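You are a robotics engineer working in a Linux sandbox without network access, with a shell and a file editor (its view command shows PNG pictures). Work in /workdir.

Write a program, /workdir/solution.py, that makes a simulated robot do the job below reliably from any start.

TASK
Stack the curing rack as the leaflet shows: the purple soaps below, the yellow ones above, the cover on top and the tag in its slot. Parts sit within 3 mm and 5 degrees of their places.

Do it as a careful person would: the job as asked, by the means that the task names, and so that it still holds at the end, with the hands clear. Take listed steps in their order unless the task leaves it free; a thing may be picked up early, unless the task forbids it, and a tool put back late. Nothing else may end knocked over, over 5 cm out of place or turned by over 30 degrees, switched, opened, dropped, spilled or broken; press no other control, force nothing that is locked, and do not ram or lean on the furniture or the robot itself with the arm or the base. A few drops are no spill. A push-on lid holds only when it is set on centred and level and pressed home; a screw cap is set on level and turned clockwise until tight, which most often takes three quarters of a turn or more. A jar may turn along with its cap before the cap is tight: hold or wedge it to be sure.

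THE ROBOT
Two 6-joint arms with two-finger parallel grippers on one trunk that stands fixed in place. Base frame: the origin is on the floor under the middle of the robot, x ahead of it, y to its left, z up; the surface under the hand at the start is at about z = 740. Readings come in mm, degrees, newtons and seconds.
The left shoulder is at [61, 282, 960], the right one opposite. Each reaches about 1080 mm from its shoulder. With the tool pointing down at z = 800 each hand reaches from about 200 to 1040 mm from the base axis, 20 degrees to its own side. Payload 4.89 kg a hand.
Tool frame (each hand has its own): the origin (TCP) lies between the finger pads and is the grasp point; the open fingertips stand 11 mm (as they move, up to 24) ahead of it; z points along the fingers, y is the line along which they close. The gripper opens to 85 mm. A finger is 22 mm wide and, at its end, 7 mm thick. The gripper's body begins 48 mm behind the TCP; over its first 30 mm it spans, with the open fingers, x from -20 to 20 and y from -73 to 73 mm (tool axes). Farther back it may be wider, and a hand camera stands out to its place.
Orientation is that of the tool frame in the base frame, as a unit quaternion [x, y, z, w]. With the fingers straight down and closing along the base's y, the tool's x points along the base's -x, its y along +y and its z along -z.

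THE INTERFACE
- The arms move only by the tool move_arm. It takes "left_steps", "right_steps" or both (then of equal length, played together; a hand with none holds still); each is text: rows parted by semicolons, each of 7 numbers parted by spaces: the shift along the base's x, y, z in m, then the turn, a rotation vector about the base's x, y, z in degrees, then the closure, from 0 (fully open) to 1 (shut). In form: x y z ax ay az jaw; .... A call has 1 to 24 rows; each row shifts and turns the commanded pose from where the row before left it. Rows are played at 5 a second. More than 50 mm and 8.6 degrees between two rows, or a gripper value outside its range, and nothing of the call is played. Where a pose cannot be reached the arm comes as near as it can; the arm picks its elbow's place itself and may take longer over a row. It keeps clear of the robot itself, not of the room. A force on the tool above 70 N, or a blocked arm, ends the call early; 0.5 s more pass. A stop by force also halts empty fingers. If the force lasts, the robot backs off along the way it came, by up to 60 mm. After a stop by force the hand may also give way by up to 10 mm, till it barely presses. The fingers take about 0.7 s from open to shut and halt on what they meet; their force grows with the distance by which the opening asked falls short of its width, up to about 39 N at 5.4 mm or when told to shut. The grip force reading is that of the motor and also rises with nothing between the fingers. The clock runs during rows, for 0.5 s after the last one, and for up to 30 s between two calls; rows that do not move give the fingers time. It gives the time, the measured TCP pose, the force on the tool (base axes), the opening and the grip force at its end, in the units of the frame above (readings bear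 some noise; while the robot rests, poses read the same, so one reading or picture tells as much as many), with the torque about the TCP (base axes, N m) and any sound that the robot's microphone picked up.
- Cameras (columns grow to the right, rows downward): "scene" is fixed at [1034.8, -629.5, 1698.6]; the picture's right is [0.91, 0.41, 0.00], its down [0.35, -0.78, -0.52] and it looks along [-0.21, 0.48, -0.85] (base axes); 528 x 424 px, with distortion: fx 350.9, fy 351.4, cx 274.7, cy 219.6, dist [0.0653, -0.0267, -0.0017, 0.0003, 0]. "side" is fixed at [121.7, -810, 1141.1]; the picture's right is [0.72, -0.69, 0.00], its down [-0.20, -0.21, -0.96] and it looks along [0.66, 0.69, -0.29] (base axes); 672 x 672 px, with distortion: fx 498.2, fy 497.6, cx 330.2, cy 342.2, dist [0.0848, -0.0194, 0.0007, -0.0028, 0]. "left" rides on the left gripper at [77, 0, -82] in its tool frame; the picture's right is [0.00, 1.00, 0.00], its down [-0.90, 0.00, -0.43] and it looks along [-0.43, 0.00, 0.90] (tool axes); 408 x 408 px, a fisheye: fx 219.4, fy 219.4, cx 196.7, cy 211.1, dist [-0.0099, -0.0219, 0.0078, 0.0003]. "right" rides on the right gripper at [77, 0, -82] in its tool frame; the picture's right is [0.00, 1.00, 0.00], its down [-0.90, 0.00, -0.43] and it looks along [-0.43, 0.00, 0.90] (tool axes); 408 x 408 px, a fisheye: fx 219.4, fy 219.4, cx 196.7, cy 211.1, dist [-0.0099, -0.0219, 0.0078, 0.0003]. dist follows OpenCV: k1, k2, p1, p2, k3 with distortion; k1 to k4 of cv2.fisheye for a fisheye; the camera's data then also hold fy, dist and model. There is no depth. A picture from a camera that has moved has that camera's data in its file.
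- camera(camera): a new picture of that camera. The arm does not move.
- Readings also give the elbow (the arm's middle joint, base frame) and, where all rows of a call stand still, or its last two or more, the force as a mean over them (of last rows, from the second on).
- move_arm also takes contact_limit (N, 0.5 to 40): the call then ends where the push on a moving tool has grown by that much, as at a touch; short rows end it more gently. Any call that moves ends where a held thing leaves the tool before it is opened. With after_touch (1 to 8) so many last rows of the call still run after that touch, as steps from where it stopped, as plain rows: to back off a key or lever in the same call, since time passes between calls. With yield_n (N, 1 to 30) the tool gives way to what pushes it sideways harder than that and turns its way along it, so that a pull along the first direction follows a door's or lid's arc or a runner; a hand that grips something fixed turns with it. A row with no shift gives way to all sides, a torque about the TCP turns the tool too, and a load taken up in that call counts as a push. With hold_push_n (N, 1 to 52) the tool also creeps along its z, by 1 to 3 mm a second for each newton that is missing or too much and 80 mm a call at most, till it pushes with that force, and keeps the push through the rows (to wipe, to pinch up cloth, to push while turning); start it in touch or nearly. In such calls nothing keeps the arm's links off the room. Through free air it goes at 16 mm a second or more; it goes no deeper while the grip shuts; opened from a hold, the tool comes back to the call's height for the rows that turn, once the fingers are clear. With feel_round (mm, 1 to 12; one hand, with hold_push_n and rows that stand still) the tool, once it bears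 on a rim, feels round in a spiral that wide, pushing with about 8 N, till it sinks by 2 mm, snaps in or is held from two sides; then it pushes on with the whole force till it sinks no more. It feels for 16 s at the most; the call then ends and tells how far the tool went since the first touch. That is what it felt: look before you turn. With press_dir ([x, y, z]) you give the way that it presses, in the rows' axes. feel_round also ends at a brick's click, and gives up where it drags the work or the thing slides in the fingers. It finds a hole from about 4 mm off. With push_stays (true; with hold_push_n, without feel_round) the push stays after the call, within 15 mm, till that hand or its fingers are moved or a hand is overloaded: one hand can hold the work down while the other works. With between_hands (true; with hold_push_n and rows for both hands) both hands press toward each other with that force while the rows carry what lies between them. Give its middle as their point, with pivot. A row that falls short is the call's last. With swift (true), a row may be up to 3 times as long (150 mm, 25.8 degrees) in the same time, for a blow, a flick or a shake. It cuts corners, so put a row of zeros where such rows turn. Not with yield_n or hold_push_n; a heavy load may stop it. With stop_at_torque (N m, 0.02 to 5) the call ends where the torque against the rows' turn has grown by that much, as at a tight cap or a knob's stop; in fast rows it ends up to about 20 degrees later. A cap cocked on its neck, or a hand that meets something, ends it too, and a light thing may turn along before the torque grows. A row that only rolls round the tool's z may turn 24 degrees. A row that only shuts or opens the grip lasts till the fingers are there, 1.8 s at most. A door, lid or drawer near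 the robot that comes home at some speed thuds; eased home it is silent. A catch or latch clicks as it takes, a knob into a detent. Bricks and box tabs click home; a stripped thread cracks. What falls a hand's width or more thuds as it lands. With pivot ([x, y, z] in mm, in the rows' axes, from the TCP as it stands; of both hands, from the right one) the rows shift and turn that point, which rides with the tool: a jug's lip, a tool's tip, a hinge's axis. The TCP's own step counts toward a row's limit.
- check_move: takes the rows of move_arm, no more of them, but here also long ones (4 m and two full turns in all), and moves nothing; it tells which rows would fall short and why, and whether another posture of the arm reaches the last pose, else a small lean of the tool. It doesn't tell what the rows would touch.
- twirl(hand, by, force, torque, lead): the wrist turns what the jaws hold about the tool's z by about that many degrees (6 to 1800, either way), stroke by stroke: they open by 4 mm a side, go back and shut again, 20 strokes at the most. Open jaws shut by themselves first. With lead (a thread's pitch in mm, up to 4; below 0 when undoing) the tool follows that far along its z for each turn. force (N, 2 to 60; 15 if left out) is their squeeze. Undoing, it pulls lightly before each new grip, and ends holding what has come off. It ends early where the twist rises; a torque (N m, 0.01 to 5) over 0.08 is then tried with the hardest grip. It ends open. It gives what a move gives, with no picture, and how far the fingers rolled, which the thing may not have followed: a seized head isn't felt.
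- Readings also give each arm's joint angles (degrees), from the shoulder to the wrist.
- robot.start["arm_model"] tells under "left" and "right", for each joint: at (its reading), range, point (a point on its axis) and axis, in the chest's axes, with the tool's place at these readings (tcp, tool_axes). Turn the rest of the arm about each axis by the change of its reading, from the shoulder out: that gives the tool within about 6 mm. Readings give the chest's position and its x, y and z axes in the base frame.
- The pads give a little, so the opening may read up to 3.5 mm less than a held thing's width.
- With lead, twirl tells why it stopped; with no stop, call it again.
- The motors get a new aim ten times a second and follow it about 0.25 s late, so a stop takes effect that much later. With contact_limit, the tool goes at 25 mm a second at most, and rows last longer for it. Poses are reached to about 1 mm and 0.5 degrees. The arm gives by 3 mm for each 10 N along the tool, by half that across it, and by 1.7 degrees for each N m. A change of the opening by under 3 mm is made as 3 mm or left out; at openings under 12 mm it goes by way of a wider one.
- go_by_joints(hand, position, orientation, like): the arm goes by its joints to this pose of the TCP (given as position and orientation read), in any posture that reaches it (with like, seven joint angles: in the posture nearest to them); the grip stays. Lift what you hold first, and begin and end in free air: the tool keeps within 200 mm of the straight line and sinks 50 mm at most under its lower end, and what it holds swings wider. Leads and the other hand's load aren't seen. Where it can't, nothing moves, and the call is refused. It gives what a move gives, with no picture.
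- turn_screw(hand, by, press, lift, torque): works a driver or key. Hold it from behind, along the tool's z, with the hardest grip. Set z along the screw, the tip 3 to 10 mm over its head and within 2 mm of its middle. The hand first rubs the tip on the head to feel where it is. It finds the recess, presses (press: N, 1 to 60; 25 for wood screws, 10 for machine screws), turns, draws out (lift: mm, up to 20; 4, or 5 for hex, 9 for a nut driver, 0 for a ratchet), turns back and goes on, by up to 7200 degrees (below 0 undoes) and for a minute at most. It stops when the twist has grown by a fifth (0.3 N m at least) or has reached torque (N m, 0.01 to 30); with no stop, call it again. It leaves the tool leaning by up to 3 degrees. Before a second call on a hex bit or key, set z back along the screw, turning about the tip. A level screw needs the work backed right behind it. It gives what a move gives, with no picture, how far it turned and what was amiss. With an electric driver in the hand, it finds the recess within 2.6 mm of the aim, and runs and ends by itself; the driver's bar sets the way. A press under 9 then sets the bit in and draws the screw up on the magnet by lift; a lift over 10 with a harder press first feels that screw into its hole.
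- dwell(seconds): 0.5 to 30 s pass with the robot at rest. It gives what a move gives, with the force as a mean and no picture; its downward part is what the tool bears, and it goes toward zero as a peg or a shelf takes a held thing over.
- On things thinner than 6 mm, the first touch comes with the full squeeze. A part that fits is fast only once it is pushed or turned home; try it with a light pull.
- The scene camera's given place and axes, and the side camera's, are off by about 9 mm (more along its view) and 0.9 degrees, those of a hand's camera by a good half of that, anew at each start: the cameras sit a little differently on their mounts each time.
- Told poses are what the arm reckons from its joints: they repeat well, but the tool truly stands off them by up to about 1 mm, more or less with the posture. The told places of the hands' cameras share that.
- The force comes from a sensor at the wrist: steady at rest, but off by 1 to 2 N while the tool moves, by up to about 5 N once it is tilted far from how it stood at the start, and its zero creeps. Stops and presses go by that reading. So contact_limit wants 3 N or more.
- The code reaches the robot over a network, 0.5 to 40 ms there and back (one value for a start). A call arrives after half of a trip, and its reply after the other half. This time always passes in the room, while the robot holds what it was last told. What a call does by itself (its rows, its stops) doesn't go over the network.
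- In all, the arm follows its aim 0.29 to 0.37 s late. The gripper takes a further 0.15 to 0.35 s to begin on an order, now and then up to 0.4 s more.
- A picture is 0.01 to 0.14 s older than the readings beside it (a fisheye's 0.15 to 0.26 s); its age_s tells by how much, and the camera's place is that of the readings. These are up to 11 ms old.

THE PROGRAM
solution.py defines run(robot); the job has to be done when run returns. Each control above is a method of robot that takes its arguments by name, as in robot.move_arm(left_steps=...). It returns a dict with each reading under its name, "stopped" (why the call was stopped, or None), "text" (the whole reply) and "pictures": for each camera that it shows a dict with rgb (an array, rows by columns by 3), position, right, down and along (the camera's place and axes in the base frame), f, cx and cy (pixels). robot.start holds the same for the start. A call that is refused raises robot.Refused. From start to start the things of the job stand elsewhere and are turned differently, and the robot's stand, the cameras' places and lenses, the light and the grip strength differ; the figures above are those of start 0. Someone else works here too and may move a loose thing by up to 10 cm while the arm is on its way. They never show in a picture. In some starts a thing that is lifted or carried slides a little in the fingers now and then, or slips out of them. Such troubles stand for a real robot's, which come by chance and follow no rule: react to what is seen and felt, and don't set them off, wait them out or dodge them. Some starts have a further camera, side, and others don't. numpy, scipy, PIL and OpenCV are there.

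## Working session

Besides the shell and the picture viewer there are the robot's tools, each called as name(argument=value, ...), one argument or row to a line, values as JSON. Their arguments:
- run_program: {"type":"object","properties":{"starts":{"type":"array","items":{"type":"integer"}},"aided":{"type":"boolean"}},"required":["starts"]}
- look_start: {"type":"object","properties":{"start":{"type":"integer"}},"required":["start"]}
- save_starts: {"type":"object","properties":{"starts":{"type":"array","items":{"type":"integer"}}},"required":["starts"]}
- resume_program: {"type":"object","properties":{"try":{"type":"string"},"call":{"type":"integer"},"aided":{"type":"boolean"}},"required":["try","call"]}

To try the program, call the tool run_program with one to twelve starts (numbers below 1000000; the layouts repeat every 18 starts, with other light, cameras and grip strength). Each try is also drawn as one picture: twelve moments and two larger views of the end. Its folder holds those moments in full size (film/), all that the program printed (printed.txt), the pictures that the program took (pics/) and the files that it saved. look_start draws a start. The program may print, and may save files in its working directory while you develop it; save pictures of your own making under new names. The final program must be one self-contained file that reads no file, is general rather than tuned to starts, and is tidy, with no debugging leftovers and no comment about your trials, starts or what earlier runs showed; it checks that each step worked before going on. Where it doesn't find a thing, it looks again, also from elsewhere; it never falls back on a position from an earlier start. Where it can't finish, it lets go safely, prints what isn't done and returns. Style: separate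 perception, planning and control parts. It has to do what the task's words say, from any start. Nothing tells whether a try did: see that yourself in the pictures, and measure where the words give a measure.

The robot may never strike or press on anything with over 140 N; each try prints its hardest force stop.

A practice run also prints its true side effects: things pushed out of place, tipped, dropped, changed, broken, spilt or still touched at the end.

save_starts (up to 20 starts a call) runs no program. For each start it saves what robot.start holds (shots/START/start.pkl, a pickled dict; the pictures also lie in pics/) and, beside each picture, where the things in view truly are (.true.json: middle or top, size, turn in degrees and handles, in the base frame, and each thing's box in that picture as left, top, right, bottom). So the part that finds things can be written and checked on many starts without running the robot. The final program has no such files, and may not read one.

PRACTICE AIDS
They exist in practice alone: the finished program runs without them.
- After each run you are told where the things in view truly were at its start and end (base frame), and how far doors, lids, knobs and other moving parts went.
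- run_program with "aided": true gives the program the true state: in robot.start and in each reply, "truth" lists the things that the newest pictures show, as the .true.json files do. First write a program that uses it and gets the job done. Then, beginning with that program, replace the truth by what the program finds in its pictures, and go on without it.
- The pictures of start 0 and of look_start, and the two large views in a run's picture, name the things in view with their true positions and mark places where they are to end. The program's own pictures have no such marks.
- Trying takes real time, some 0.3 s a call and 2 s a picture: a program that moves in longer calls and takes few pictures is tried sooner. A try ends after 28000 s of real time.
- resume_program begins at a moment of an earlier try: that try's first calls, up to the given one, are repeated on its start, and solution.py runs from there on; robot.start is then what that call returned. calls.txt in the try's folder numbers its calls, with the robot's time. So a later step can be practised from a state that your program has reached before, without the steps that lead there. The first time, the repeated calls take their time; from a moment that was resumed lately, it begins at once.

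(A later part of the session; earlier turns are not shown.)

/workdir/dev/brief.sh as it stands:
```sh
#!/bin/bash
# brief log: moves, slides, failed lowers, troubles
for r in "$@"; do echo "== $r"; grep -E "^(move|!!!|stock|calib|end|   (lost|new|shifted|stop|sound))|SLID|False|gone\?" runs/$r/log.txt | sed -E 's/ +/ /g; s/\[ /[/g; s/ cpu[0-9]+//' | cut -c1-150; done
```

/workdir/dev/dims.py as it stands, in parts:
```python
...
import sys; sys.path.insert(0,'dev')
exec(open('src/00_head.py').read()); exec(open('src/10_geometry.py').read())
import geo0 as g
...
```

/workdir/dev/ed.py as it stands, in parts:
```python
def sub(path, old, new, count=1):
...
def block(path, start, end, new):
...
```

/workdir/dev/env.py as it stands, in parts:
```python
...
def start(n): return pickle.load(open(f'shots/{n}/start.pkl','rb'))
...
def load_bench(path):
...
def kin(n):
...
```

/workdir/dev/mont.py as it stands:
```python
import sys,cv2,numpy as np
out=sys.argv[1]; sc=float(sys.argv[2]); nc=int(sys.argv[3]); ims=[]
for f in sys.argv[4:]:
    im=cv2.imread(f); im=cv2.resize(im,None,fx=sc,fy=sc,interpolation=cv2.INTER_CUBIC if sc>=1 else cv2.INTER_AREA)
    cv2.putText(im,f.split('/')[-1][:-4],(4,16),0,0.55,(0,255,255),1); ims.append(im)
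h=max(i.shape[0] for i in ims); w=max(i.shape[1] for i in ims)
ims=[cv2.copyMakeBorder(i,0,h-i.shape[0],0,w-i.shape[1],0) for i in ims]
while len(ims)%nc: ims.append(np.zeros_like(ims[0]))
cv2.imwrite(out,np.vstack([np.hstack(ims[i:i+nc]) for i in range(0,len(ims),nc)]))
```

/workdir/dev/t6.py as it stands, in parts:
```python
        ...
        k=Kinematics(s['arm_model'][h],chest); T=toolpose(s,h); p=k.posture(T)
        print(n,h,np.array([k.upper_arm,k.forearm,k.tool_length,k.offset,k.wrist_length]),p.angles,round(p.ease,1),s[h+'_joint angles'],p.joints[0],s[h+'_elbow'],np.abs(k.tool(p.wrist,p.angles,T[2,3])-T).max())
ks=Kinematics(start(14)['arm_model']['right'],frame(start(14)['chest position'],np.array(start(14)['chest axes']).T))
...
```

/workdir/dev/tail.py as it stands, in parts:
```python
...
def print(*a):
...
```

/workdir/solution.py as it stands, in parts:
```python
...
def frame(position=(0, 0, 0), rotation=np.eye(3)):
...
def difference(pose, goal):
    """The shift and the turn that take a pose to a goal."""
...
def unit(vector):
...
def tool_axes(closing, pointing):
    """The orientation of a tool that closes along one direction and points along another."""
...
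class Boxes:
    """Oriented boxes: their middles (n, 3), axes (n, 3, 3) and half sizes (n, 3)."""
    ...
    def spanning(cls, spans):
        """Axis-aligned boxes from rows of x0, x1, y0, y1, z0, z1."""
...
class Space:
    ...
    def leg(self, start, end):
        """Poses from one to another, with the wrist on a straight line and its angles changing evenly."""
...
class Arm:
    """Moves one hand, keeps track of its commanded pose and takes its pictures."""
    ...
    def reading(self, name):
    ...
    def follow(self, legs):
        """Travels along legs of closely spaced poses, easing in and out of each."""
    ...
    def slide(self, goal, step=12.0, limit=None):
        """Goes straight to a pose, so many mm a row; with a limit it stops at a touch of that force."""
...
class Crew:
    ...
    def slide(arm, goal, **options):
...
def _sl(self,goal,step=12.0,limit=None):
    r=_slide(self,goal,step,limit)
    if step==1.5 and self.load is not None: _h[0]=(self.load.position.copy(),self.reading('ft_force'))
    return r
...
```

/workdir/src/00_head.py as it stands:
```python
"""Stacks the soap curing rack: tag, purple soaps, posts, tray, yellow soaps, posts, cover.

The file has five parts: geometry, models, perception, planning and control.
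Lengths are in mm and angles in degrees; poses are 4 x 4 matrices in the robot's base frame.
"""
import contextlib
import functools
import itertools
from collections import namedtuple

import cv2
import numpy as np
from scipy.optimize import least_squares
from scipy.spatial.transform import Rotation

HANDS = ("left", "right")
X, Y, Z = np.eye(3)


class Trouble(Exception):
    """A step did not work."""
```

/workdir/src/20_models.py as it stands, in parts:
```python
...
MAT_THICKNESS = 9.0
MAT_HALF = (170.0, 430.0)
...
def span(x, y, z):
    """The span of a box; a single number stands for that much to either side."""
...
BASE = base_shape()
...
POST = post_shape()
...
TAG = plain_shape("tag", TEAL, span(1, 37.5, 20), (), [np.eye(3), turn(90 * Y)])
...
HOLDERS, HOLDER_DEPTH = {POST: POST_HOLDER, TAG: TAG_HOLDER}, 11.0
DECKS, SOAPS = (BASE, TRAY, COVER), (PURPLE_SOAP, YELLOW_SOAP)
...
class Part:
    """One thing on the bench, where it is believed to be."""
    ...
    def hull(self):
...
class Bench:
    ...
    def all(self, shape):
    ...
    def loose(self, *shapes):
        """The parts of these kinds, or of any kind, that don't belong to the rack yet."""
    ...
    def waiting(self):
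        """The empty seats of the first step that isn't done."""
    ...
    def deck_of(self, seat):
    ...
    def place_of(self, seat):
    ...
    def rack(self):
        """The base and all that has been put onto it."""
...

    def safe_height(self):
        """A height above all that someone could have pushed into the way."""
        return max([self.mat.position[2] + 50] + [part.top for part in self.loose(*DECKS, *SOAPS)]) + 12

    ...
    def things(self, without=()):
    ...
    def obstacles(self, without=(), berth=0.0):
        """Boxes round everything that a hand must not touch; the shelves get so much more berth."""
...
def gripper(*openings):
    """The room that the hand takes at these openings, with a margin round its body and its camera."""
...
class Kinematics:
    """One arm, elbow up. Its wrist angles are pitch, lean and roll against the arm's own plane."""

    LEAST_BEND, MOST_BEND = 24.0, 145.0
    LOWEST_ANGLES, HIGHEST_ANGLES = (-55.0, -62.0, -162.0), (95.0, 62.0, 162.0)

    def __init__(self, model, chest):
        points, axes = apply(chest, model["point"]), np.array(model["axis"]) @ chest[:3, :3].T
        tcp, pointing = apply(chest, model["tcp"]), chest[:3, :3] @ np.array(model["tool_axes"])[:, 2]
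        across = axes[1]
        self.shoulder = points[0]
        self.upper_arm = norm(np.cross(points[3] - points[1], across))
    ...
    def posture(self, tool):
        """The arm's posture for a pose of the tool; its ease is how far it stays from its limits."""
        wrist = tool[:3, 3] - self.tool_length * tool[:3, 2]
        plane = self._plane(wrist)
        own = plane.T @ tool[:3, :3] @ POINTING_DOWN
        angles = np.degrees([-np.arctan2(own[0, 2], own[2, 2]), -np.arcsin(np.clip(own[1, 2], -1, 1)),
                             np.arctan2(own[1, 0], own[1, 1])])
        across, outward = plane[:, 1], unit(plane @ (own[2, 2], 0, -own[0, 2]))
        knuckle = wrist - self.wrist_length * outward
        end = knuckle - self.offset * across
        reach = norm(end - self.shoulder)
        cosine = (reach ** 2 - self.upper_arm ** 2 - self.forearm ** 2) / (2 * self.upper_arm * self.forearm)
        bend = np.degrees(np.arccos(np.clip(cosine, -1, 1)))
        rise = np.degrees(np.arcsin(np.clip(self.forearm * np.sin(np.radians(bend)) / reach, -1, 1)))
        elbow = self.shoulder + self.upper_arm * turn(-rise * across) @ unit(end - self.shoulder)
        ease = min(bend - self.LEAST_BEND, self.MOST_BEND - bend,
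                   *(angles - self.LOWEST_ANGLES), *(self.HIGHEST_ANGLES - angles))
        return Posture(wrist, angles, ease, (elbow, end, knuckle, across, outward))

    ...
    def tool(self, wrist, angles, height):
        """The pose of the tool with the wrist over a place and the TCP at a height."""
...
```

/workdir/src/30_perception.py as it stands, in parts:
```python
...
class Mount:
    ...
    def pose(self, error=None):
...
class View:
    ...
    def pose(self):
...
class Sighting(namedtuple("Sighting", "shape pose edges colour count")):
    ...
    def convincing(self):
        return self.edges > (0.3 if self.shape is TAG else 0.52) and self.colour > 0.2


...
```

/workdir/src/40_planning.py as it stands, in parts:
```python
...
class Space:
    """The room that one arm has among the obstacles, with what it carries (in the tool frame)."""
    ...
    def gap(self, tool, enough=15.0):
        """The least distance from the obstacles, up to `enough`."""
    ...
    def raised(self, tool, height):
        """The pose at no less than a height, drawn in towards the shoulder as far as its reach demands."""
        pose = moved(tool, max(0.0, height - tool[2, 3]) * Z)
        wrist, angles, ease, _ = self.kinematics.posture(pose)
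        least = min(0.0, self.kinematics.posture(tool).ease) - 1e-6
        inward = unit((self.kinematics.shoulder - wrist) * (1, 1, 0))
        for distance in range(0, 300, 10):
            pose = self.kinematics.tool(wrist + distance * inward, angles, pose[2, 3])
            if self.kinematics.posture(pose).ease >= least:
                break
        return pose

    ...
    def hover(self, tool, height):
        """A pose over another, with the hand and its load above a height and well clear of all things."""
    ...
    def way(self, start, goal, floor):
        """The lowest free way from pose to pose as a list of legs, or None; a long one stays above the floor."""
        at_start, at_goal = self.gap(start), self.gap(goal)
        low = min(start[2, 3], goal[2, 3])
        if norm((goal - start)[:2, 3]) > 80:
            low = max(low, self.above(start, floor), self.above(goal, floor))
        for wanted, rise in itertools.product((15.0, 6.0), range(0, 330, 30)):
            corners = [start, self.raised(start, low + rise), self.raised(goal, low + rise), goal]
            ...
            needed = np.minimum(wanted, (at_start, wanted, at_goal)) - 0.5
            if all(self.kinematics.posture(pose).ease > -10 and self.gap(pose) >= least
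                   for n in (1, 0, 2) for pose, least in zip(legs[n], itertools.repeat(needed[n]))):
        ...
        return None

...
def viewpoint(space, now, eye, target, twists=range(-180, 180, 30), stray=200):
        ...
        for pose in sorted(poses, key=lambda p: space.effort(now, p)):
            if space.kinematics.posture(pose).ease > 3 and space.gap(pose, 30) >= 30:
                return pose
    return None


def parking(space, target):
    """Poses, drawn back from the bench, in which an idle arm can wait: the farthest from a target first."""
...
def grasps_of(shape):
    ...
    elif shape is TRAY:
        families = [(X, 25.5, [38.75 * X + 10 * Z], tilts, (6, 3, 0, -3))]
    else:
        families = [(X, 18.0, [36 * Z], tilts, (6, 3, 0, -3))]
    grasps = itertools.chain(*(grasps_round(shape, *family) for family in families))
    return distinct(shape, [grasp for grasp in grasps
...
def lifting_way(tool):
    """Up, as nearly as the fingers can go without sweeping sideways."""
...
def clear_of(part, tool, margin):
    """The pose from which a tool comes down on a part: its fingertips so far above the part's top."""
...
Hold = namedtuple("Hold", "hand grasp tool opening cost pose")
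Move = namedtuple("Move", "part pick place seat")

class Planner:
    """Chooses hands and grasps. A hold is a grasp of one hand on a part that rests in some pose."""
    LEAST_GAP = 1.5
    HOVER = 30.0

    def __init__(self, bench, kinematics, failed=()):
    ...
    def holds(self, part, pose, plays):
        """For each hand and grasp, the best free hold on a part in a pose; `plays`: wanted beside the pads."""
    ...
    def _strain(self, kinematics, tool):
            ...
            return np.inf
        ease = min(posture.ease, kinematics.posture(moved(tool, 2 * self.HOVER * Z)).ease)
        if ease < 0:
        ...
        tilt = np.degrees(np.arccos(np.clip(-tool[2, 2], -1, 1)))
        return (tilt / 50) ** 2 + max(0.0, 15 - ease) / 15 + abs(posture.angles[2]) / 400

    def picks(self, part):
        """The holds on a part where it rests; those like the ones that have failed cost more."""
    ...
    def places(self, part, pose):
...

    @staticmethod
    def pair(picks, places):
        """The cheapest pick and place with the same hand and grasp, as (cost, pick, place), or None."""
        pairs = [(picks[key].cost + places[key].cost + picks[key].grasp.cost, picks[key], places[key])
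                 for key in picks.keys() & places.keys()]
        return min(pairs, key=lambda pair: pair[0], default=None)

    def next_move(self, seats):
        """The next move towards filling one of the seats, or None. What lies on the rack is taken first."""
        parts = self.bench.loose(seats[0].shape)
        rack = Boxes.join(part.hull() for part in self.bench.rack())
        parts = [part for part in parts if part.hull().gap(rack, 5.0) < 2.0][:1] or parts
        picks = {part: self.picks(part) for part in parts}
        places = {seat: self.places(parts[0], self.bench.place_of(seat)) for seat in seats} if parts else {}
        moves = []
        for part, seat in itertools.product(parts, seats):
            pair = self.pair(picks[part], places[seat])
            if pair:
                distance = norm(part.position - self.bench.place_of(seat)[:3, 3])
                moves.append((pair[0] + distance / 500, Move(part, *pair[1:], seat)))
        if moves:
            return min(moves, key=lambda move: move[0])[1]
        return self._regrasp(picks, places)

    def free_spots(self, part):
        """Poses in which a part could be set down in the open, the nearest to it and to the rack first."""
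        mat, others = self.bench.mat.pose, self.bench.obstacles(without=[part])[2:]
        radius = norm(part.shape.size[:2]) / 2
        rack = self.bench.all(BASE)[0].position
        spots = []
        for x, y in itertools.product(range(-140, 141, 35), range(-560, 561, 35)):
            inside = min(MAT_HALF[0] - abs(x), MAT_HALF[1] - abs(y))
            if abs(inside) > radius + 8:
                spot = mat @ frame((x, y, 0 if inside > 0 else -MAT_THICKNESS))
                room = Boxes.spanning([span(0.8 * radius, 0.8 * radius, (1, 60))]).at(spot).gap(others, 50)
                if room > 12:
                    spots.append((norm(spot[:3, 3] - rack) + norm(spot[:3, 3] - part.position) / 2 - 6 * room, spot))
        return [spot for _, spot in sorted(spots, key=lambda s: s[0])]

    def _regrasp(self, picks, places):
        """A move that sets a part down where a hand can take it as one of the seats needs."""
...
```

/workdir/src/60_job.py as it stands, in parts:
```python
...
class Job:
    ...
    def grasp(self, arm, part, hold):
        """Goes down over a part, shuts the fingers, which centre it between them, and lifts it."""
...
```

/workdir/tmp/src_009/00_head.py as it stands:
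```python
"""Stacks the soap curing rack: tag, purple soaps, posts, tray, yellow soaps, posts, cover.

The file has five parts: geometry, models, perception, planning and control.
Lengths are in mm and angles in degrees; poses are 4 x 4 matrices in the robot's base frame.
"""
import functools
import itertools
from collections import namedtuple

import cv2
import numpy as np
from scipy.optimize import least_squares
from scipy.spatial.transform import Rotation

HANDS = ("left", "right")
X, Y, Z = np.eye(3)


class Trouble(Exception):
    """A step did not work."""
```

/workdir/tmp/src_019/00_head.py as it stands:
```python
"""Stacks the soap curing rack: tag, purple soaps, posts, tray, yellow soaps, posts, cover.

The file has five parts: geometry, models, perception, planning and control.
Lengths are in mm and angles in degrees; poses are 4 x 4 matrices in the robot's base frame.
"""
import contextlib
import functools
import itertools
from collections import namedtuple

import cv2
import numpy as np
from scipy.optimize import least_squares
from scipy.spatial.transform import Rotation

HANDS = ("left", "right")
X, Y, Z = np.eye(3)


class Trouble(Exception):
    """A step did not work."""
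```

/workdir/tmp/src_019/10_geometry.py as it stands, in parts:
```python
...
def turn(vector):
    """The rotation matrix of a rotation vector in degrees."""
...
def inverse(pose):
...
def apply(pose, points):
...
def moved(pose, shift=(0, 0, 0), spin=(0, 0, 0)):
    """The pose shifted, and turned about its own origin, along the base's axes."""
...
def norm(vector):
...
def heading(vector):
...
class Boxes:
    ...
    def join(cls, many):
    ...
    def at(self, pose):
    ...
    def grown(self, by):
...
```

View /workdir/tmp/a.png

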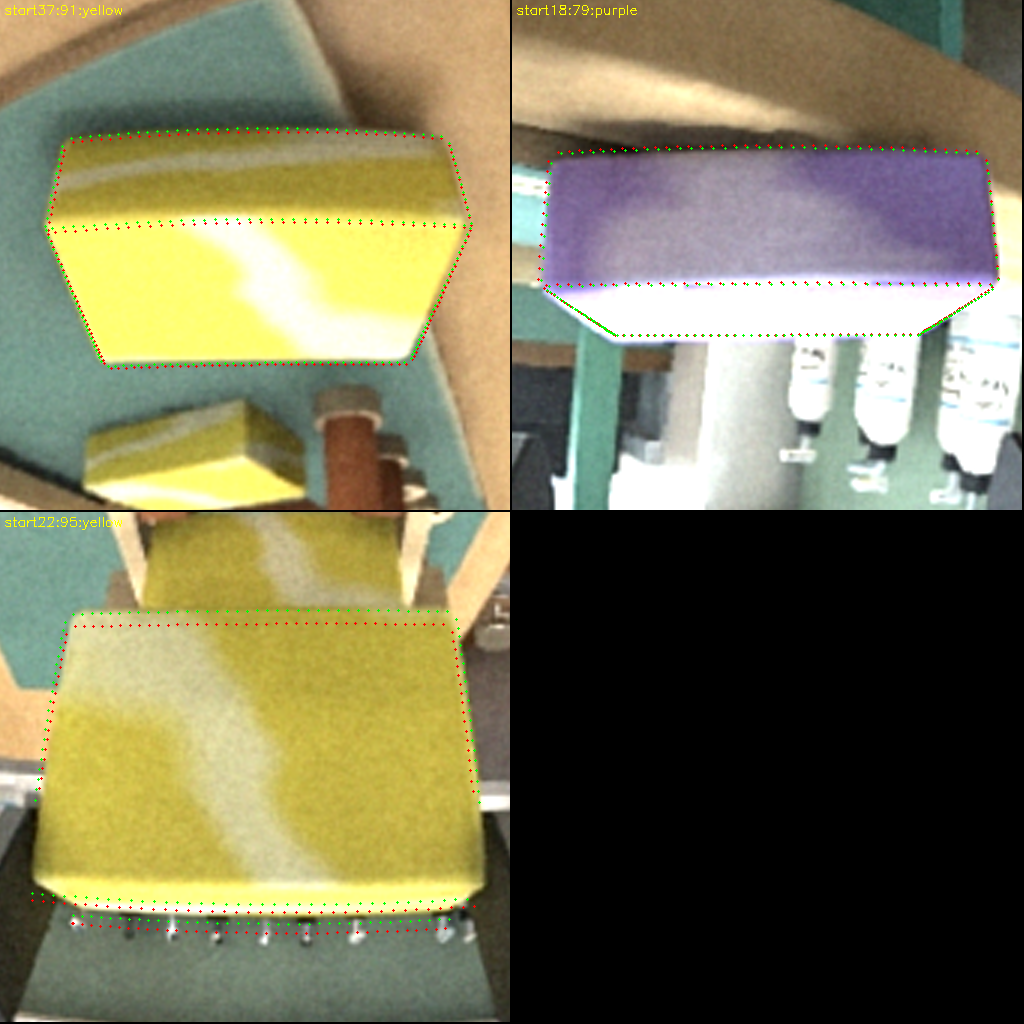

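```bash
cd /workdir && python3 - <<'EOF'
exec(open('dev/ed.py').read())
sub('P','''        return self.edges > (0.3 if self.shape is TAG else 0.52) and self.colour > 0.2
''','''        return self.merit > 0.85 or (self.edges > (0.3 if self.shape is TAG else 0.52) and self.colour > 0.2)
''')
EOF
cat > dev/t17.py <<'EOF'
exec(open('dev/env.py').read())
tilt=lambda T: round(np.degrees(np.arccos(min(1,-T[2,2]))))
for run in sys.argv[1:]:
    b=load_bench(sorted(glob.glob(f'runs/{run}/p[0-9]*.pkl'))[-1]); K=kin(int(run.split('start')[1])); P=Planner(b,K)
    seats=b.waiting(); print(run,'mat',b.mat.position,[s.name for s in seats])
    for part in b.loose(seats[0].shape):
        print(' part',part.position,heading(part.pose[:3,0]),part.pose[2,:3])
        print('  picks',[(k,h.grasp.width,tilt(h.tool)) for k,h in P.picks(part).items()])
    for s in seats: print('  places',s.name,b.place_of(s)[:3,3],[(k,h.grasp.width,tilt(h.tool)) for k,h in P.places(part,b.place_of(s)).items()])
EOF
python3 dev/t17.py 020_start37 020_start39 020_start24 | cut -c1-900; python3 dev/mont.py tmp/a.png 1.0 3 runs/020_start37/film/11* runs/020_start39/film/11* runs/020_start24/film/11*
```

```text
020_start37 mat [862.29 -62.83 749.  ] ['cover']
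 part [ 958.46 -359.5   748.99] 0.004586342466330455 [ 0. -0.  1.]
  picks []
  places cover [856.   -64.72 945.95] [(('right', 1), 18.0, 30), (('right', 2), 18.0, 30), (('left', 6), 18.0, 45), (('right', 6), 18.0, 45), (('left', 7), 18.0, 45), (('right', 7), 18.0, 45), (('right', 8), 18.0, 30), (('right', 9), 18.0, 30), (('left', 13), 18.0, 45), (('right', 13), 18.0, 45), (('left', 14), 18.0, 45), (('right', 14), 18.0, 45), (('right', 15), 18.0, 30), (('right', 16), 18.0, 30)]
020_start39 mat [859.7  -64.54 749.  ] ['tray']
 part [998.86 237.96 749.  ] -1.0552421265219483 [-0. -0.  1.]
  picks []
  places tray [854.71 -65.9  852.51] [(('left', 0), 25.5, 45), (('right', 0), 25.5, 45), (('right', 1), 25.5, 30), (('right', 2), 25.5, 30), (('right', 3), 25.5, 15), (('right', 4), 25.5, 15), (('right', 5), 25.5, 0), (('right', 6), 25.5, 0), (('left', 7), 25.5, 15), (('right', 7), 25.5, 15), (('left', 8), 25.5, 15), (('right', 8), 25.5, 15), (('left', 9), 25.5, 30), (('right', 9), 25.5, 30), (('left', 10), 25.5, 30), (('right', 10), 25.5, 30), (('left', 11), 25.5, 45), (('right', 11), 25.5, 45), (('left', 12), 25.5, 45), (('right', 12), 25.5, 45), (('right', 13), 25.5, 30), (('right', 14), 25.5, 30), (('right', 15), 25.5, 15), (('right', 16), 25.5, 15), (('right', 17), 25.5, 0), (('right', 18), 25.5, 0), (('left', 19), 25.5, 15), (('right', 19), 25.5, 15), (('left', 20), 25.5, 15), (('right', 20), 25.5, 15), (('left', 21), 25.5, 30), (('right', 21), 25.5, 30), (('left', 22), 25.5, 30), 
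020_start24 mat [864.22 -14.27 749.  ] ['purple soap 1']
 part [832.03 273.14 762.01] 99.78532521009231 [-0.  1. -0.]
  picks [(('left', 44), 80.0, 25), (('left', 46), 80.0, 15), (('left', 48), 58.0, 0), (('left', 49), 58.0, 15), (('left', 50), 58.0, 15), (('left', 51), 58.0, 25), (('left', 52), 58.0, 25), (('left', 71), 80.0, 25), (('left', 73), 80.0, 15), (('left', 75), 58.0, 0), (('left', 76), 58.0, 15), (('left', 77), 58.0, 15), (('left', 78), 58.0, 25), (('left', 79), 58.0, 25), (('left', 80), 58.0, 35), (('left', 81), 58.0, 35), (('left', 82), 58.0, 45), (('left', 100), 80.0, 15), (('left', 103), 58.0, 0), (('left', 104), 58.0, 0), (('left', 105), 58.0, 15), (('left', 106), 58.0, 15), (('left', 107), 58.0, 25), (('left', 108), 58.0, 25), (('left', 127), 80.0, 15), (('left', 128), 80.0, 0), (('left', 129), 58.0, 0), (('left', 130), 58.0, 15), (('left', 131), 58.0, 15), (('left', 132), 58.0, 25), (('left', 133), 58.0, 25), (('left', 134), 58.0, 35), (('left', 135), 58.0, 35), (('left', 136), 58.0, 4
  places purple soap 1 [855.14 -88.73 799.69] [(('right', 0), 26.0, 0), (('left', 1), 26.0, 15), (('left', 2), 26.0, 15), (('right', 2), 26.0, 15), (('left', 3), 26.0, 25), (('right', 16), 26.0, 0), (('left', 17), 26.0, 15), (('left', 18), 26.0, 15), (('right', 18), 26.0, 15), (('left', 19), 26.0, 25), (('left', 20), 26.0, 25), (('right', 20), 26.0, 25), (('left', 21), 26.0, 35), (('right', 32), 80.0, 0), (('right', 33), 80.0, 15), (('right', 34), 80.0, 15), (('right', 35), 80.0, 25), (('right', 36), 80.0, 25), (('right', 37), 80.0, 35), (('right', 39), 80.0, 45), (('right', 41), 80.0, 55), (('right', 59), 80.0, 0), (('right', 60), 80.0, 15), (('right', 61), 80.0, 15), (('right', 62), 80.0, 25), (('right', 63), 80.0, 25), (('right', 64), 80.0, 35), (('right', 65), 80.0, 35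), (('right', 66), 80.0, 45), (('right', 68), 80.0, 55), (('right', 86), 80.0, 0), (('right', 87), 80.0, 15), (('righ
```

View /workdir/tmp/a.png

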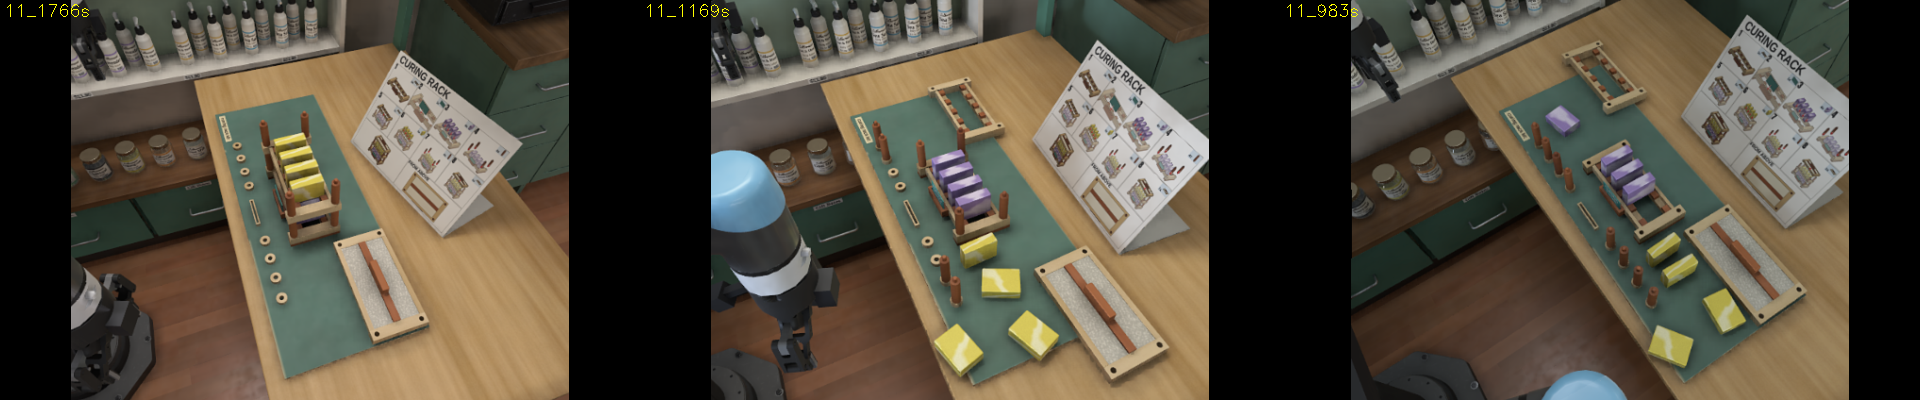

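```bash
cd /workdir && cat > dev/t18.py <<'EOF'
exec(open('dev/env.py').read())
print(start(1)['arm_model']['left']['range'])
tilt=lambda T: round(np.degrees(np.arccos(min(1,-T[2,2]))))
for run,hand in (('020_start37','right'),('020_start39','left')):
    b=load_bench(sorted(glob.glob(f'runs/{run}/p[0-9]*.pkl'))[-1]); K=kin(int(run.split('start')[1])); k=K[hand]
    part=b.loose(b.waiting()[0].shape)[0]; ob=b.obstacles(without=[part],berth=15)
    for n,gr in enumerate(grasps_of(part.shape)[:14]):
        for al in part.shape.alike:
            T=part.pose@al@gr.pose; p=k.posture(T); 
            if p.ease<-22: continue
            sp=Space(k,ob,gripper(round(gr.width),round(gr.width+14)))
            gs=[Space(k,ob[i:i+1],sp.hand).gap(T,20) for i in range(len(ob.half))]
            print(run[-2:],n,T[:3,2],p.angles.round(),'ease',round(p.ease),round(k.posture(moved(T,30*Z)).ease),round(k.posture(moved(T,60*Z)).ease),'gap',round(min(gs),1),np.argmin(gs))
EOF
python3 dev/t18.py
```

```text
[[-170.0, 170.0], [-95.0, 112.0], [0.0, 0.0], [2.0, 164.0], [-66.0, 273.0], [-170.0, 170.0], [-175.0, 175.0]]
37 0 [ 0. -0. -1.] [  0.  -0. -85.] ease 2 -1 -4 gap 20 0
37 0 [ 0. -0. -1.] [ 0. -0. 95.] ease 2 -1 -4 gap 20 0
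37 1 [ 0.   -0.5  -0.87] [ -2. -30. -94.] ease -12 -16 -24 gap 2.3 27
37 1 [-0.    0.5  -0.87] [ -7.  29. 105.] ease 2 0 -3 gap 20 0
37 2 [ 0.   -0.5  -0.87] [ -2. -30.  86.] ease -12 -16 -24 gap 2.3 27
37 2 [-0.    0.5  -0.87] [ -7.  29. -75.] ease 2 0 -3 gap 20 0
37 3 [ 0.   -0.26 -0.97] [  0. -15. -90.] ease -3 -6 -10 gap 20 0
37 3 [-0.    0.26 -0.97] [-2. 15. 99.] ease 3 1 -3 gap 20 0
37 4 [ 0.   -0.26 -0.97] [  0. -15.  90.] ease -3 -6 -10 gap 20 0
37 4 [-0.    0.26 -0.97] [ -2.  15. -81.] ease 3 1 -3 gap 20 0
37 5 [ 0. -0. -1.] [  0.  -0. -85.] ease 2 -1 -5 gap 20 0
37 5 [ 0. -0. -1.] [ 0. -0. 95.] ease 2 -1 -5 gap 20 0
37 6 [-0.    0.71 -0.71] [-16.  43. 113.] ease -3 -5 -8 gap 20 0
37 7 [-0.    0.71 -0.71] [-16.  43. -67.] ease -3 -5 -8 gap 20 0
37 8 [ 0.   -0.5  -0.87] [ -2. -30. -94.] ease -13 -18 -24 gap 4.9 27
37 8 [-0.    0.5  -0.87] [ -8.  29. 105.] ease 2 0 -4 gap 20 0
37 9 [ 0.   -0.5  -0.87] [ -2. -30.  86.] ease -13 -18 -24 gap 4.9 27
37 9 [-0.    0.5  -0.87] [ -8.  29. -75.] ease 2 0 -4 gap 20 0
37 10 [ 0.   -0.26 -0.97] [  0. -15. -90.] ease -3 -6 -11 gap 20 0
37 10 [-0.    0.26 -0.97] [-2. 15. 99.] ease 3 0 -3 gap 20 0
37 11 [ 0.   -0.26 -0.97] [  0. -15.  90.] ease -3 -6 -11 gap 20 0
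37 11 [-0.    0.26 -0.97] [ -2.  15. -81.] ease 3 0 -3 gap 20 0
37 12 [ 0. -0. -1.] [  0.  -0. -85.] ease 1 -1 -5 gap 20 0
37 12 [ 0. -0. -1.] [ 0. -0. 95.] ease 1 -1 -5 gap 20 0
37 13 [-0.    0.71 -0.71] [-16.  43. 113.] ease -4 -6 -9 gap 20 0
39 5 [-0. -0. -1.] [-0. -0. 92.] ease -10 -13 -24 gap 4.0 0
39 6 [-0. -0. -1.] [ -0.  -0. -88.] ease -10 -13 -24 gap 4.0 0
39 7 [-0.   -0.26 -0.97] [ -1. -15.  88.] ease -1 -3 -6 gap 1.4 0
39 8 [-0.   -0.26 -0.97] [ -1. -15. -92.] ease -1 -3 -6 gap 1.4 0
39 9 [-0.01 -0.5  -0.87] [ -4. -30.  83.] ease 3 2 0 gap -5.0 2
39 10 [-0.01 -0.5  -0.87] [ -4. -30. -97.] ease 3 2 0 gap -5.0 2
39 11 [-0.01 -0.71 -0.71] [-10. -44.  76.] ease 3 2 1 gap -56.2 2
```

```bash
cd /workdir && cat > dev/e4.py <<'EOF'


np.set_printoptions(suppress=True,precision=2,linewidth=200)
def run(robot):
    arm=Arm(robot,'left'); k=arm.kinematics
    def pose(x,z): return frame((x,238,z),tool_axes(X,-Z))
    def bend(T):
        e,end,*_=k.posture(T).joints; return np.degrees(np.arccos(unit(e-k.shoulder)@unit(end-e)))
    sp=Space(k,Boxes.spanning([]),gripper(85))
    print(arm.follow([sp.leg(arm.aim,pose(850,860))]))
    for x in (920,935,942,947,950,952,954):
        t=arm.readings['clock']; T=pose(x,850); r=arm.slide(T); d=difference(T,arm.tool)
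        print(x,round(bend(T),1),arm.reading('joint angles')[3],r,*d,round(arm.readings['clock']-t,1))
        t=arm.readings['clock']; T=pose(x,830); r=arm.slide(T,step=3,limit=6); d=difference(T,arm.tool)
        print('   down',arm.reading('joint angles')[3],r,*d,arm.reading('ft_force'),round(arm.readings['clock']-t,1))
EOF
cat src/*.py dev/e4.py > solution.py; python3 - <<'EOF'
exec(open('/workdir/dev/env.py').read())
import pickle
s=start(2); print({k:s[k] for k in s if 'position' in k or 'joint' in k})
EOF
grep -n "" runs/020_start20/printed.txt | head
```

```text
{'left_position': [437.1, 476.9, 1031.6], 'left_joint angles': [-29.2, -17.0, 0.0, 120.7, 103.7, 90.0, -29.2], 'right_position': [465.5, 90.7, 1004.4], 'right_joint angles': [39.7, 22.3, 0.0, 83.6, 105.9, 90.0, 39.7], 'chest position': [0.0, 0.2, 960.0]}
1:[3] Trouble: the left arm was stopped on its way: it fell short.
2:[484] The rack is stacked.
```

run_program(
  starts=[39],
)

```text
start 39: the program ran to its end; ended at 34 s after 16 calls; force stops 0; side effects: none; picture: runs/021_start39/film.png
truly, at the start (base frame, mm): curing rack base middle [854.0, -65.0, 766.0], turned -90.0 degrees; fresh lavender soap middle [794.0, 105.0, 762.0], turned 179.0 degrees; rack post middle [730.0, 30.0, 795.0], turned -90.0 degrees; fresh lavender soap middle [818.0, 175.0, 778.0], turned -92.0 degrees; rack post middle [730.0, 85.0, 795.0], turned -90.0 degrees; fresh lavender soap middle [818.0, 235.0, 778.0], turned -89.0 degrees; rack post middle [730.0, 140.0, 795.0], turned -90.0 degrees; fresh lavender soap middle [833.0, 373.0, 761.0], turned 90.0 degrees; rack post middle [730.0, 195.0, 795.0], turned -90.0 degrees; fresh lemongrass soap middle [818.0, -245.0, 778.0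], turned -87.0 degrees; rack post middle [730.0, -160.0, 795.0], turned -90.0 degrees; fresh lemongrass soap middle [691.0, -427.0, 762.0], turned -178.0 degrees; rack post middle [730.0, -215.0, 795.0], turned -90.0 degrees; fresh lemongrass soap middle [830.0, -330.0, 762.0], turned 179.0 degrees; rack post middle [730.0, -270.0, 795.0], turned -90.0 degrees; fresh lemongrass soap middle [834.0, -460.0, 762.0], turned -91.0 degrees
truly, at the end (base frame, mm): curing rack base middle [854.0, -65.0, 766.0], turned -90.0 degrees; fresh lavender soap middle [794.0, 105.0, 762.0], turned 179.0 degrees; rack post middle [730.0, 30.0, 795.0], turned -90.0 degrees; fresh lavender soap middle [818.0, 175.0, 778.0], turned -92.0 degrees; rack post middle [730.0, 85.0, 795.0], turned -90.0 degrees; fresh lavender soap middle [818.0, 235.0, 778.0], turned -89.0 degrees; rack post middle [730.0, 140.0, 795.0], turned -90.0 degrees; fresh lavender soap middle [833.0, 373.0, 761.0], turned 90.0 degrees; rack post middle [730.0, 195.0, 795.0], turned -90.0 degrees; fresh lemongrass soap middle [818.0, -245.0, 778.0], turned -87.0 degrees; rack post middle [730.0, -160.0, 795.0], turned -90.0 degrees; fresh lemongrass soap middle [691.0, -427.0, 762.0], turned -178.0 degrees; rack post middle [730.0, -215.0, 795.0], turned -90.0 degrees; fresh lemongrass soap middle [830.0, -330.0, 762.0], turned 179.0 degrees; rack post middle [730.0, -270.0, 795.0], turned -90.0 degrees; fresh lemongrass soap middle [834.0, -460.0, 762.0], turned -91.0 degrees
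None
920 34.7 34.9 None [ 0.2 -0.4 -0.1] [ 0.08 -0.24  0.16] 2.2
   down 36.4 None [ 0.3 -0.4 -0.2] [ 0.08 -0.24  0.16] [-0.7  1.2  0.7] 2.4
935 27.0 27.8 None [-0.5  0.  -0.6] [ 0.08 -0.24  0.16] 1.6
   down 29.1 None [ 0.2 -0.3 -0.4] [ 0.08 -0.24  0.16] [-0.1  1.   0.5] 2.5
942 22.5 23.4 None [-0.3  0.3 -0.3] [ 0.08 -0.24  0.16] 1.4
   down 25.1 None [ 0.  -0.1 -0.7] [ 0.08 -0.24  0.16] [-0.5  0.3  0.3] 2.4
947 18.6 19.7 None [-0.3 -0.2 -0.6] [ 0.08 -0.24  0.16] 1.4
   down 21.7 None [ 0.2 -0.2 -1.3] [ 0.08 -0.24  0.16] [-0.7  1.4  0.6] 2.4
950 15.9 17.2 None [-0.2 -0.2 -1. ] [ 0.08 -0.24  0.16] 1.4
   down 19.4 None [ 0.3 -0.2 -1.4] [ 0.08 -0.24  0.16] [-0.8  2.3  0.5] 2.4
952 13.8 15.4 None [-0.4  0.  -1.6] [ 0.08 -0.24  0.16] 1.4
   down 17.8 None [ 0.  -0.1 -1.6] [ 0.08 -0.24  0.16] [-0.4  0.7  1.4] 2.4
954 11.3 13.2 None [-0.3 -0.1 -1.2] [ 0.08 -0.24  0.16] 1.4
   down 16.0 None [ 0.2 -0.2 -1.8] [ 0.08 -0.24  0.16] [ 0.1  0.8 -0.1] 2.4
```

```bash
cd /workdir
python3 - <<'EOF'
exec(open('dev/ed.py').read())
sub('M',"LEAST_BEND, MOST_BEND = 24.0, 145.0","LEAST_BEND, MOST_BEND = 12.0, 145.0")
sub('M',"ease = min(bend - self.LEAST_BEND, self.MOST_BEND - bend,","ease = min(0.55 * (bend - self.LEAST_BEND), self.MOST_BEND - bend,")
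sub('M','''    def safe_height(self):''','''    def clutter(self):
        """The loose parts that lie on a deck or lean over it."""
        def over(part, deck_):
            column = Boxes.spanning([span(67, 130, (12, 150))]).at(deck_.pose)
            return part is not deck_ and part.hull().gap(column, 1.0) < -1.0

        decks = [part for part in self.parts if part.shape in DECKS]
        return [part for part in self.loose() if any(over(part, deck_) for deck_ in decks)]

    def safe_height(self):''')
sub('L',"least = min(0.0, self.kinematics.posture(tool).ease) - 1e-6","least = min(6.0, self.kinematics.posture(tool).ease) - 1e-6")
sub('L',".ease > -10 and",".ease > -3 and")
sub('L',"space.kinematics.posture(pose).ease > 3 and","space.kinematics.posture(pose).ease > 8 and")
sub('L','''        families = [(X, 25.5, [38.75 * X + 10 * Z], tilts, (6, 3, 0, -3))]
    else:
        families = [(X, 18.0, [36 * Z], tilts, (6, 3, 0, -3))]
''','''        families = [(X, 25.5, [38.75 * X + 10 * Z], tilts, (6, 3, 0, -3)),
                    (Y, 24.0, [118 * Y + 12 * Z], tilts, (6, 3, 0), 3.0)]
    else:
        families = [(X, 18.0, [36 * Z], tilts, (6, 3, 0, -3)), (Y, 79.0, [36 * Z], tilts, (6, 3, 0), 0.6)]
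''')
sub('L',"    HOVER = 30.0\n","    HOVER = 35.0\n")
sub('L',"moved(tool, 2 * self.HOVER * Z)","moved(tool, self.HOVER * Z)")
sub('L',"max(0.0, 15 - ease) / 15 +","max(0.0, 14 - ease) / 7 +")
block('L','    @staticmethod\n    def pair',None,'''    @staticmethod
    def pair(picks, places):
        """The cheapest pick and place with the same hand and grasp."""
        pairs = [Pair(picks[key].cost + places[key].cost + picks[key].grasp.cost, picks[key], places[key])
                 for key in sorted(picks.keys() & places.keys())]
        return min(pairs, key=lambda pair: pair.cost, default=Pair(np.inf, None, None))

    def next_move(self, seats):
        """The next move towards filling one of the seats, or None. What lies on a deck is taken first."""
        parts = self.bench.loose(seats[0].shape)
        for part in self.bench.clutter():
            move = self._fill([part], seats) if part in parts else None
            move = move or self._set_aside(part)
            if move:
                return move
        return (self._fill(parts, seats) or self._unblock(parts, seats)) if parts else None

    def _fill(self, parts, seats):
        """The best move of one of the parts straight into a seat, else to a stop on the way there."""
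        picks = {part: self.picks(part) for part in parts}
        places = {seat: self.places(parts[0], self.bench.place_of(seat)) for seat in seats}
        moves = []
        for part, seat in itertools.product(parts, seats):
            cost, pick, place = self.pair(picks[part], places[seat])
            distance = norm(part.position - self.bench.place_of(seat)[:3, 3])
            moves += [(cost + distance / 500, Move(part, pick, place, seat))] if pick else []
        if moves:
            return min(moves, key=lambda move: move[0])[1]
        takeable = sorted((part for part in parts if picks[part]), key=lambda part: -len(picks[part]))
        places = [holds for holds in places.values() if holds]
        return next(filter(None, (self._regrasp(part, picks[part], places) for part in takeable if places)), None)

    def _regrasp(self, part, picks, places):
        """A move that sets a part down where it can be taken as a seat needs, at once or after one more stop."""
        reached, onward = [], []
        for number, poses in enumerate(self.resting_places(part)):
            for there in (self.holds(part, pose, (7.0,)) for pose in poses):
                first, last = self.pair(picks, there), min(self.pair(there, holds).cost for holds in places)
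                reached += [(first, there, last)] if first.pick else []
                onward += [(there, last)] if last < np.inf else []
            routes = [(first.cost + last, first) for first, _, last in reached]
            if number >= 2:
                routes += [(first.cost + self.pair(here, there).cost + last + 3, first)
                           for (first, here, _), (there, last) in itertools.product(reached, onward)]
            cost, first = min(routes, key=lambda route: route[0], default=(np.inf, None))
            if cost < (6 if number < 2 else np.inf):
                return Move(part, first.pick, first.place, None)
        return None

    def _set_aside(self, part, avoided=()):
        """A move of a part to an open place, far from the avoided ones."""
        picks = self.picks(part)
        for poses in self.resting_places(part, avoided) if picks else []:
            best = min((self.pair(picks, self.holds(part, pose, (7.0,))) for pose in poses), key=lambda p: p.cost)
            if best.pick:
                return Move(part, best.pick, best.place, None)
        return None

    def _unblock(self, parts, seats):
        """A move that takes away the loose thing which keeps the hands most from the parts and the seats."""
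        def options(without):
            bench = copy.copy(self.bench)
            bench.parts = [part for part in bench.parts if part is not without]
            planner = Planner(bench, self.kinematics)
            return (sum(len(planner.picks(part)) for part in parts[:2]),
                    sum(len(planner.places(parts[0], bench.place_of(seat))) for seat in seats[:2]))

        wanted = parts + [Part(seat.shape, self.bench.place_of(seat)) for seat in seats]
        hulls, now = Boxes.join(part.hull() for part in wanted), np.add(options(None), 1)
        gains = {other: np.prod(np.add(options(other), 1) / now)
                 for other in self.bench.loose() if other.hull().gap(hulls, 120) < 120}
        blockers = sorted((other for other in gains if gains[other] > 1), key=lambda other: -gains[other])
        return next(filter(None, (self._set_aside(other, wanted) for other in blockers)), None)

    def resting_places(self, part, avoided=()):
        """Groups of poses in which a part could be set down: empty holders, then open spots; the handiest first."""
        bench, mat = self.bench, self.bench.mat.pose
        others = Boxes.join([bench.obstacles(without=[part])[2:],
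                             *(other.hull().grown(70) for other in avoided if other is not part)])
        for stand in bench.stands:
            if stand.shape is HOLDERS.get(part.shape) and all(
                    norm(other.position - stand.position) > (110 if other in avoided else 15) for other in bench.parts):
                yield [stand.pose]
        stances = {TAG: [], POST: POST.stances[1:]}.get(part.shape, part.shape.stances[:2])
        half = min(0.4 * norm(part.shape.size[:2]), 70)
        spots = []
        for x, y in itertools.product(range(-140, 141, 35), range(-560, 561, 35)):
            spot = mat @ frame((x, y, 0 if abs(y) < MAT_HALF[1] else -MAT_THICKNESS))
            room = Boxes.spanning([span(half, half, (1, 60))]).at(spot).gap(others, 50)
            way = norm(spot[:3, 3] - bench.all(BASE)[0].position) + norm(spot[:3, 3] - part.position) / 2
            spots += [(way - 6 * room, spot)] if room > 12 else []
        taken = []
        for _, spot in sorted(spots, key=lambda entry: entry[0]):
            if len(taken) < 12 and all(norm(spot[:3, 3] - other) > 65 for other in taken):
                poses = [spot @ frame(rotation=turn(yaw * Z)) @ stance
                         for stance in stances for yaw in range(0, 180, 30)]
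                poses = [pose for pose in poses if self._rests(part.shape.hull.at(pose), others)]
                if poses:
                    taken.append(spot[:3, 3])
                    yield poses

    def _rests(self, hull, others):
        """Whether a hull lies wholly on the mat or wholly beside one of its ends, and clear of other things."""
        corners = np.abs(apply(inverse(self.bench.mat.pose), hull.corners())[:, :2])
        on_one = (corners[:, 1] < MAT_HALF[1] - 5).all() or (np.abs(corners[:, 1] - 525) < 85).all()
        return on_one and (corners[:, 0] < MAT_HALF[0] - 5).all() and hull.gap(others, 12) >= 12


''')
sub('L','Move = namedtuple("Move"','Pair = namedtuple("Pair", "cost pick place")\nMove = namedtuple("Move"')
sub('src/00_head.py',"import contextlib\n","import contextlib\nimport copy\n")
EOF
cat > dev/plan_all.py <<'EOF'
exec(open('dev/env.py').read())
tilt=lambda T: round(np.degrees(np.arccos(min(1,-T[2,2]))))
def ways(b,K,m):
    """checks the travel legs of a move"""
    k=K[m.pick.hand]; part=m.part; bad=[]
    sp=Space(k,b.obstacles(),gripper(85)); park=parking(sp,b.mat.position)[0]
    hov=sp.hover(m.pick.tool,max(part.top+45,b.safe_height()))
    if sp.way(park,hov,b.safe_height()) is None: bad.append('hover')
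    sp=Space(k,b.obstacles(),gripper(round(m.pick.opening)))
    if sp.way(hov,clear_of(part,m.pick.tool,8),b.safe_height()) is None: bad.append('low')
    grip=inverse(m.pick.tool)@part.pose; sp=Space(k,b.obstacles(without=[part]),gripper(round(m.pick.grasp.width)),part.shape.hull.at(grip))
    up=moved(m.pick.tool,30*lifting_way(m.pick.tool))
    if m.seat:
        aside=-150*b.deck_of(m.seat).pose[:3,0] if part.shape in DECKS else 0*Z
        h2=sp.hover(moved(m.place.tool,aside),max(p.top for p in b.rack())+20)
        if sp.way(up,h2,b.safe_height()) is None: bad.append('carry')
        if sp.way(h2,moved(m.place.tool,(m.seat.depth+18)*Z),b.safe_height()) is None: bad.append('descend')
    elif sp.way(up,moved(m.place.tool,30*Z),b.safe_height()) is None: bad.append('stage')
    return bad
def whole(b,K,verbose=True):
    out=[]; t=time.time(); ok=False
    for _ in range(45):
        w=b.waiting()
        if not w: ok=True; break
        m=Planner(b,K).next_move(w)
        if m is None: out.append('NONE '+w[0].name); break
        bad=ways(b,K,m); bend=lambda T: K[m.pick.hand].posture(T).ease
        s=f"{m.part.shape.name[:3]}{'' if m.seat else '>'} {m.pick.hand[0]}{m.pick.grasp.width:.0f} {tilt(m.pick.tool)}/{tilt(m.place.tool)}"+(f' e{min(bend(m.pick.tool),bend(m.place.tool)):.0f}' if min(bend(m.pick.tool),bend(m.place.tool))<6 else '')+(f' BAD{bad}' if bad else '')
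        if verbose or bad or m.part.shape in DECKS or m.part.shape is not w[0].shape: out.append(s)
        m.part.pose=m.place.tool@inverse(m.pick.tool)@m.part.pose
        if m.seat: b.seated[m.seat]=m.part
    print('ok' if ok else 'FAIL',_,f'{time.time()-t:.0f}s',' | '.join(out),flush=True)
def first(run):
    n=int(run.split('start')[1]); K=kin(n)
    return load_bench(sorted(glob.glob(f'runs/{run}/p[0-9]*.pkl'))[0]), ({'left':K['left']} if n%18==2 else K)
if __name__=='__main__':
    for run in sys.argv[1:]:
        print(run,end=' '); whole(*first(run))
EOF
(python3 dev/plan_all.py 020_start24 020_start39 020_start18 020_start20 > tmp/p1.txt 2>&1 &); timeout 570 python3 dev/plan_all.py 020_start37 020_start23 019_start22 019_start29; sleep 20; cat tmp/p1.txt
```

```text
020_start37 ok 20 37s tag r2 0/0 | pur l26 15/15 | pur l80 35/55 | pur l80 38/55 | pur> l80 15/15 | pur l80 55/35 | pos l20 0/0 | pos r20 0/0 | pos r20 15/15 | pos l20 15/15 | tra l26 15/15 | yel r26 0/0 | yel r80 14/15 | yel r80 45/45 | yel r80 55/35 | pos l20 0/0 | pos r20 0/0 | pos r20 15/15 | pos l20 15/15 | cov r79 15/15
020_start23 ok 25 45s pur> l80 0/0 | tag r2 0/0 | pur l80 45/45 | pur> l80 25/65 | pur l26 15/15 | pur> l80 3/0 | pur l80 45/45 | pur> l80 0/0 | pur l80 55/35 | pos r20 1/0 | pos l20 0/0 | pos r20 15/15 | pos l20 15/15 | tra l26 15/15 | yel r80 45/45 | yel r80 45/45 | yel> r80 35/55 e5 | yel r26 15/15 | yel> r58 0/0 | yel r80 55/35 | pos l20 0/0 | pos r20 0/0 | pos r20 15/15 | pos l20 15/15 | cov r79 15/15
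019_start22 ok 20 40s tag l2 0/0 | pur l26 0/0 | pur l26 0/0 | pur l26 0/0 | pur> l80 27/65 e2 | pur l26 0/0 | pos r20 0/0 | pos l20 0/0 | pos l20 0/0 | pos r20 0/0 | tra l26 0/0 | yel r26 0/0 | yel r80 13/15 | yel r80 45/45 | yel r80 55/35 | pos r20 0/0 | pos r20 0/0 | pos l20 0/0 | pos r20 0/0 | cov r18 2/0
019_start29 ok 21 38s tag r2 0/0 | pur l80 45/45 | pur l80 34/55 | pur> l58 0/0 | pur l80 45/45 | pur> l80 0/0 | pur l80 55/35 | pos r20 0/0 | pos l20 0/0 | pos r20 15/15 | pos l20 15/15 | tra l26 27/30 | yel r26 15/15 | yel r80 55/45 | yel r80 55/35 | yel r80 55/35 | pos r20 0/0 | pos l20 0/0 | pos l20 15/15 | pos r20 15/15 | cov r79 30/30
020_start24 ok 22 39s tag r2 0/0 | pur l80 35/55 | pur l80 35/55 | pur> l58 0/0 | pur l80 45/45 | pur> l80 0/0 | pur l80 55/35 e5 | pos r20 0/0 | pos l20 0/0 | pos r20 15/15 | pos l20 15/15 | tra l24 26/30 | yel r26 15/15 | yel r80 15/15 | yel r80 45/45 | yel> r80 35/55 | yel r26 15/15 | pos r20 0/0 | pos l20 0/0 | pos r20 15/15 | pos l20 15/15 | cov r79 15/15 BAD['carry', 'descend']
020_start39 ok 20 36s tag r2 0/0 | pur l26 15/15 | pur l26 15/15 | pur l80 44/45 | pur> l58 0/0 | pur l80 55/35 | pos l20 0/0 | pos r20 0/0 | pos r20 15/15 | pos l20 15/15 | tra l26 15/15 e6 | yel r80 2/0 | yel r80 45/45 | yel r80 55/35 | yel r80 55/35 | pos l20 0/0 | pos r20 0/0 | pos r20 15/15 | pos l20 15/15 | cov r79 16/15
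020_start18 ok 21 41s tag l2 0/0 | pur l26 0/0 | pur l26 0/0 | pur r80 55/45 | pur> l80 23/65 e4 | pur l26 15/15 | pos r20 0/0 | pos r20 1/0 | pos r20 1/0 | pos r20 15/15 | tra l26 0/0 | yel r26 1/0 | yel r80 43/45 | yel r80 52/35 | yel> r80 47/45 | yel r26 15/15 | pos r20 0/0 | pos r20 1/0 | pos r20 1/0 | pos l20 15/15 | cov r18 2/0
020_start20 ok 20 23s tag l2 0/0 | pur l26 15/15 | pur l80 45/45 | pur l80 35/55 | pur> l58 35/35 e5 | pur l80 55/35 | pos l20 0/0 | pos l20 15/15 | pos l20 0/0 | pos l20 0/0 | tra l26 0/0 | yel l26 0/0 | yel l80 2/0 | yel l80 36/45 | yel l80 45/45 | pos l20 0/0 | pos l20 15/15 | pos l20 30/30 | pos l20 30/30 | cov l18 0/0
```

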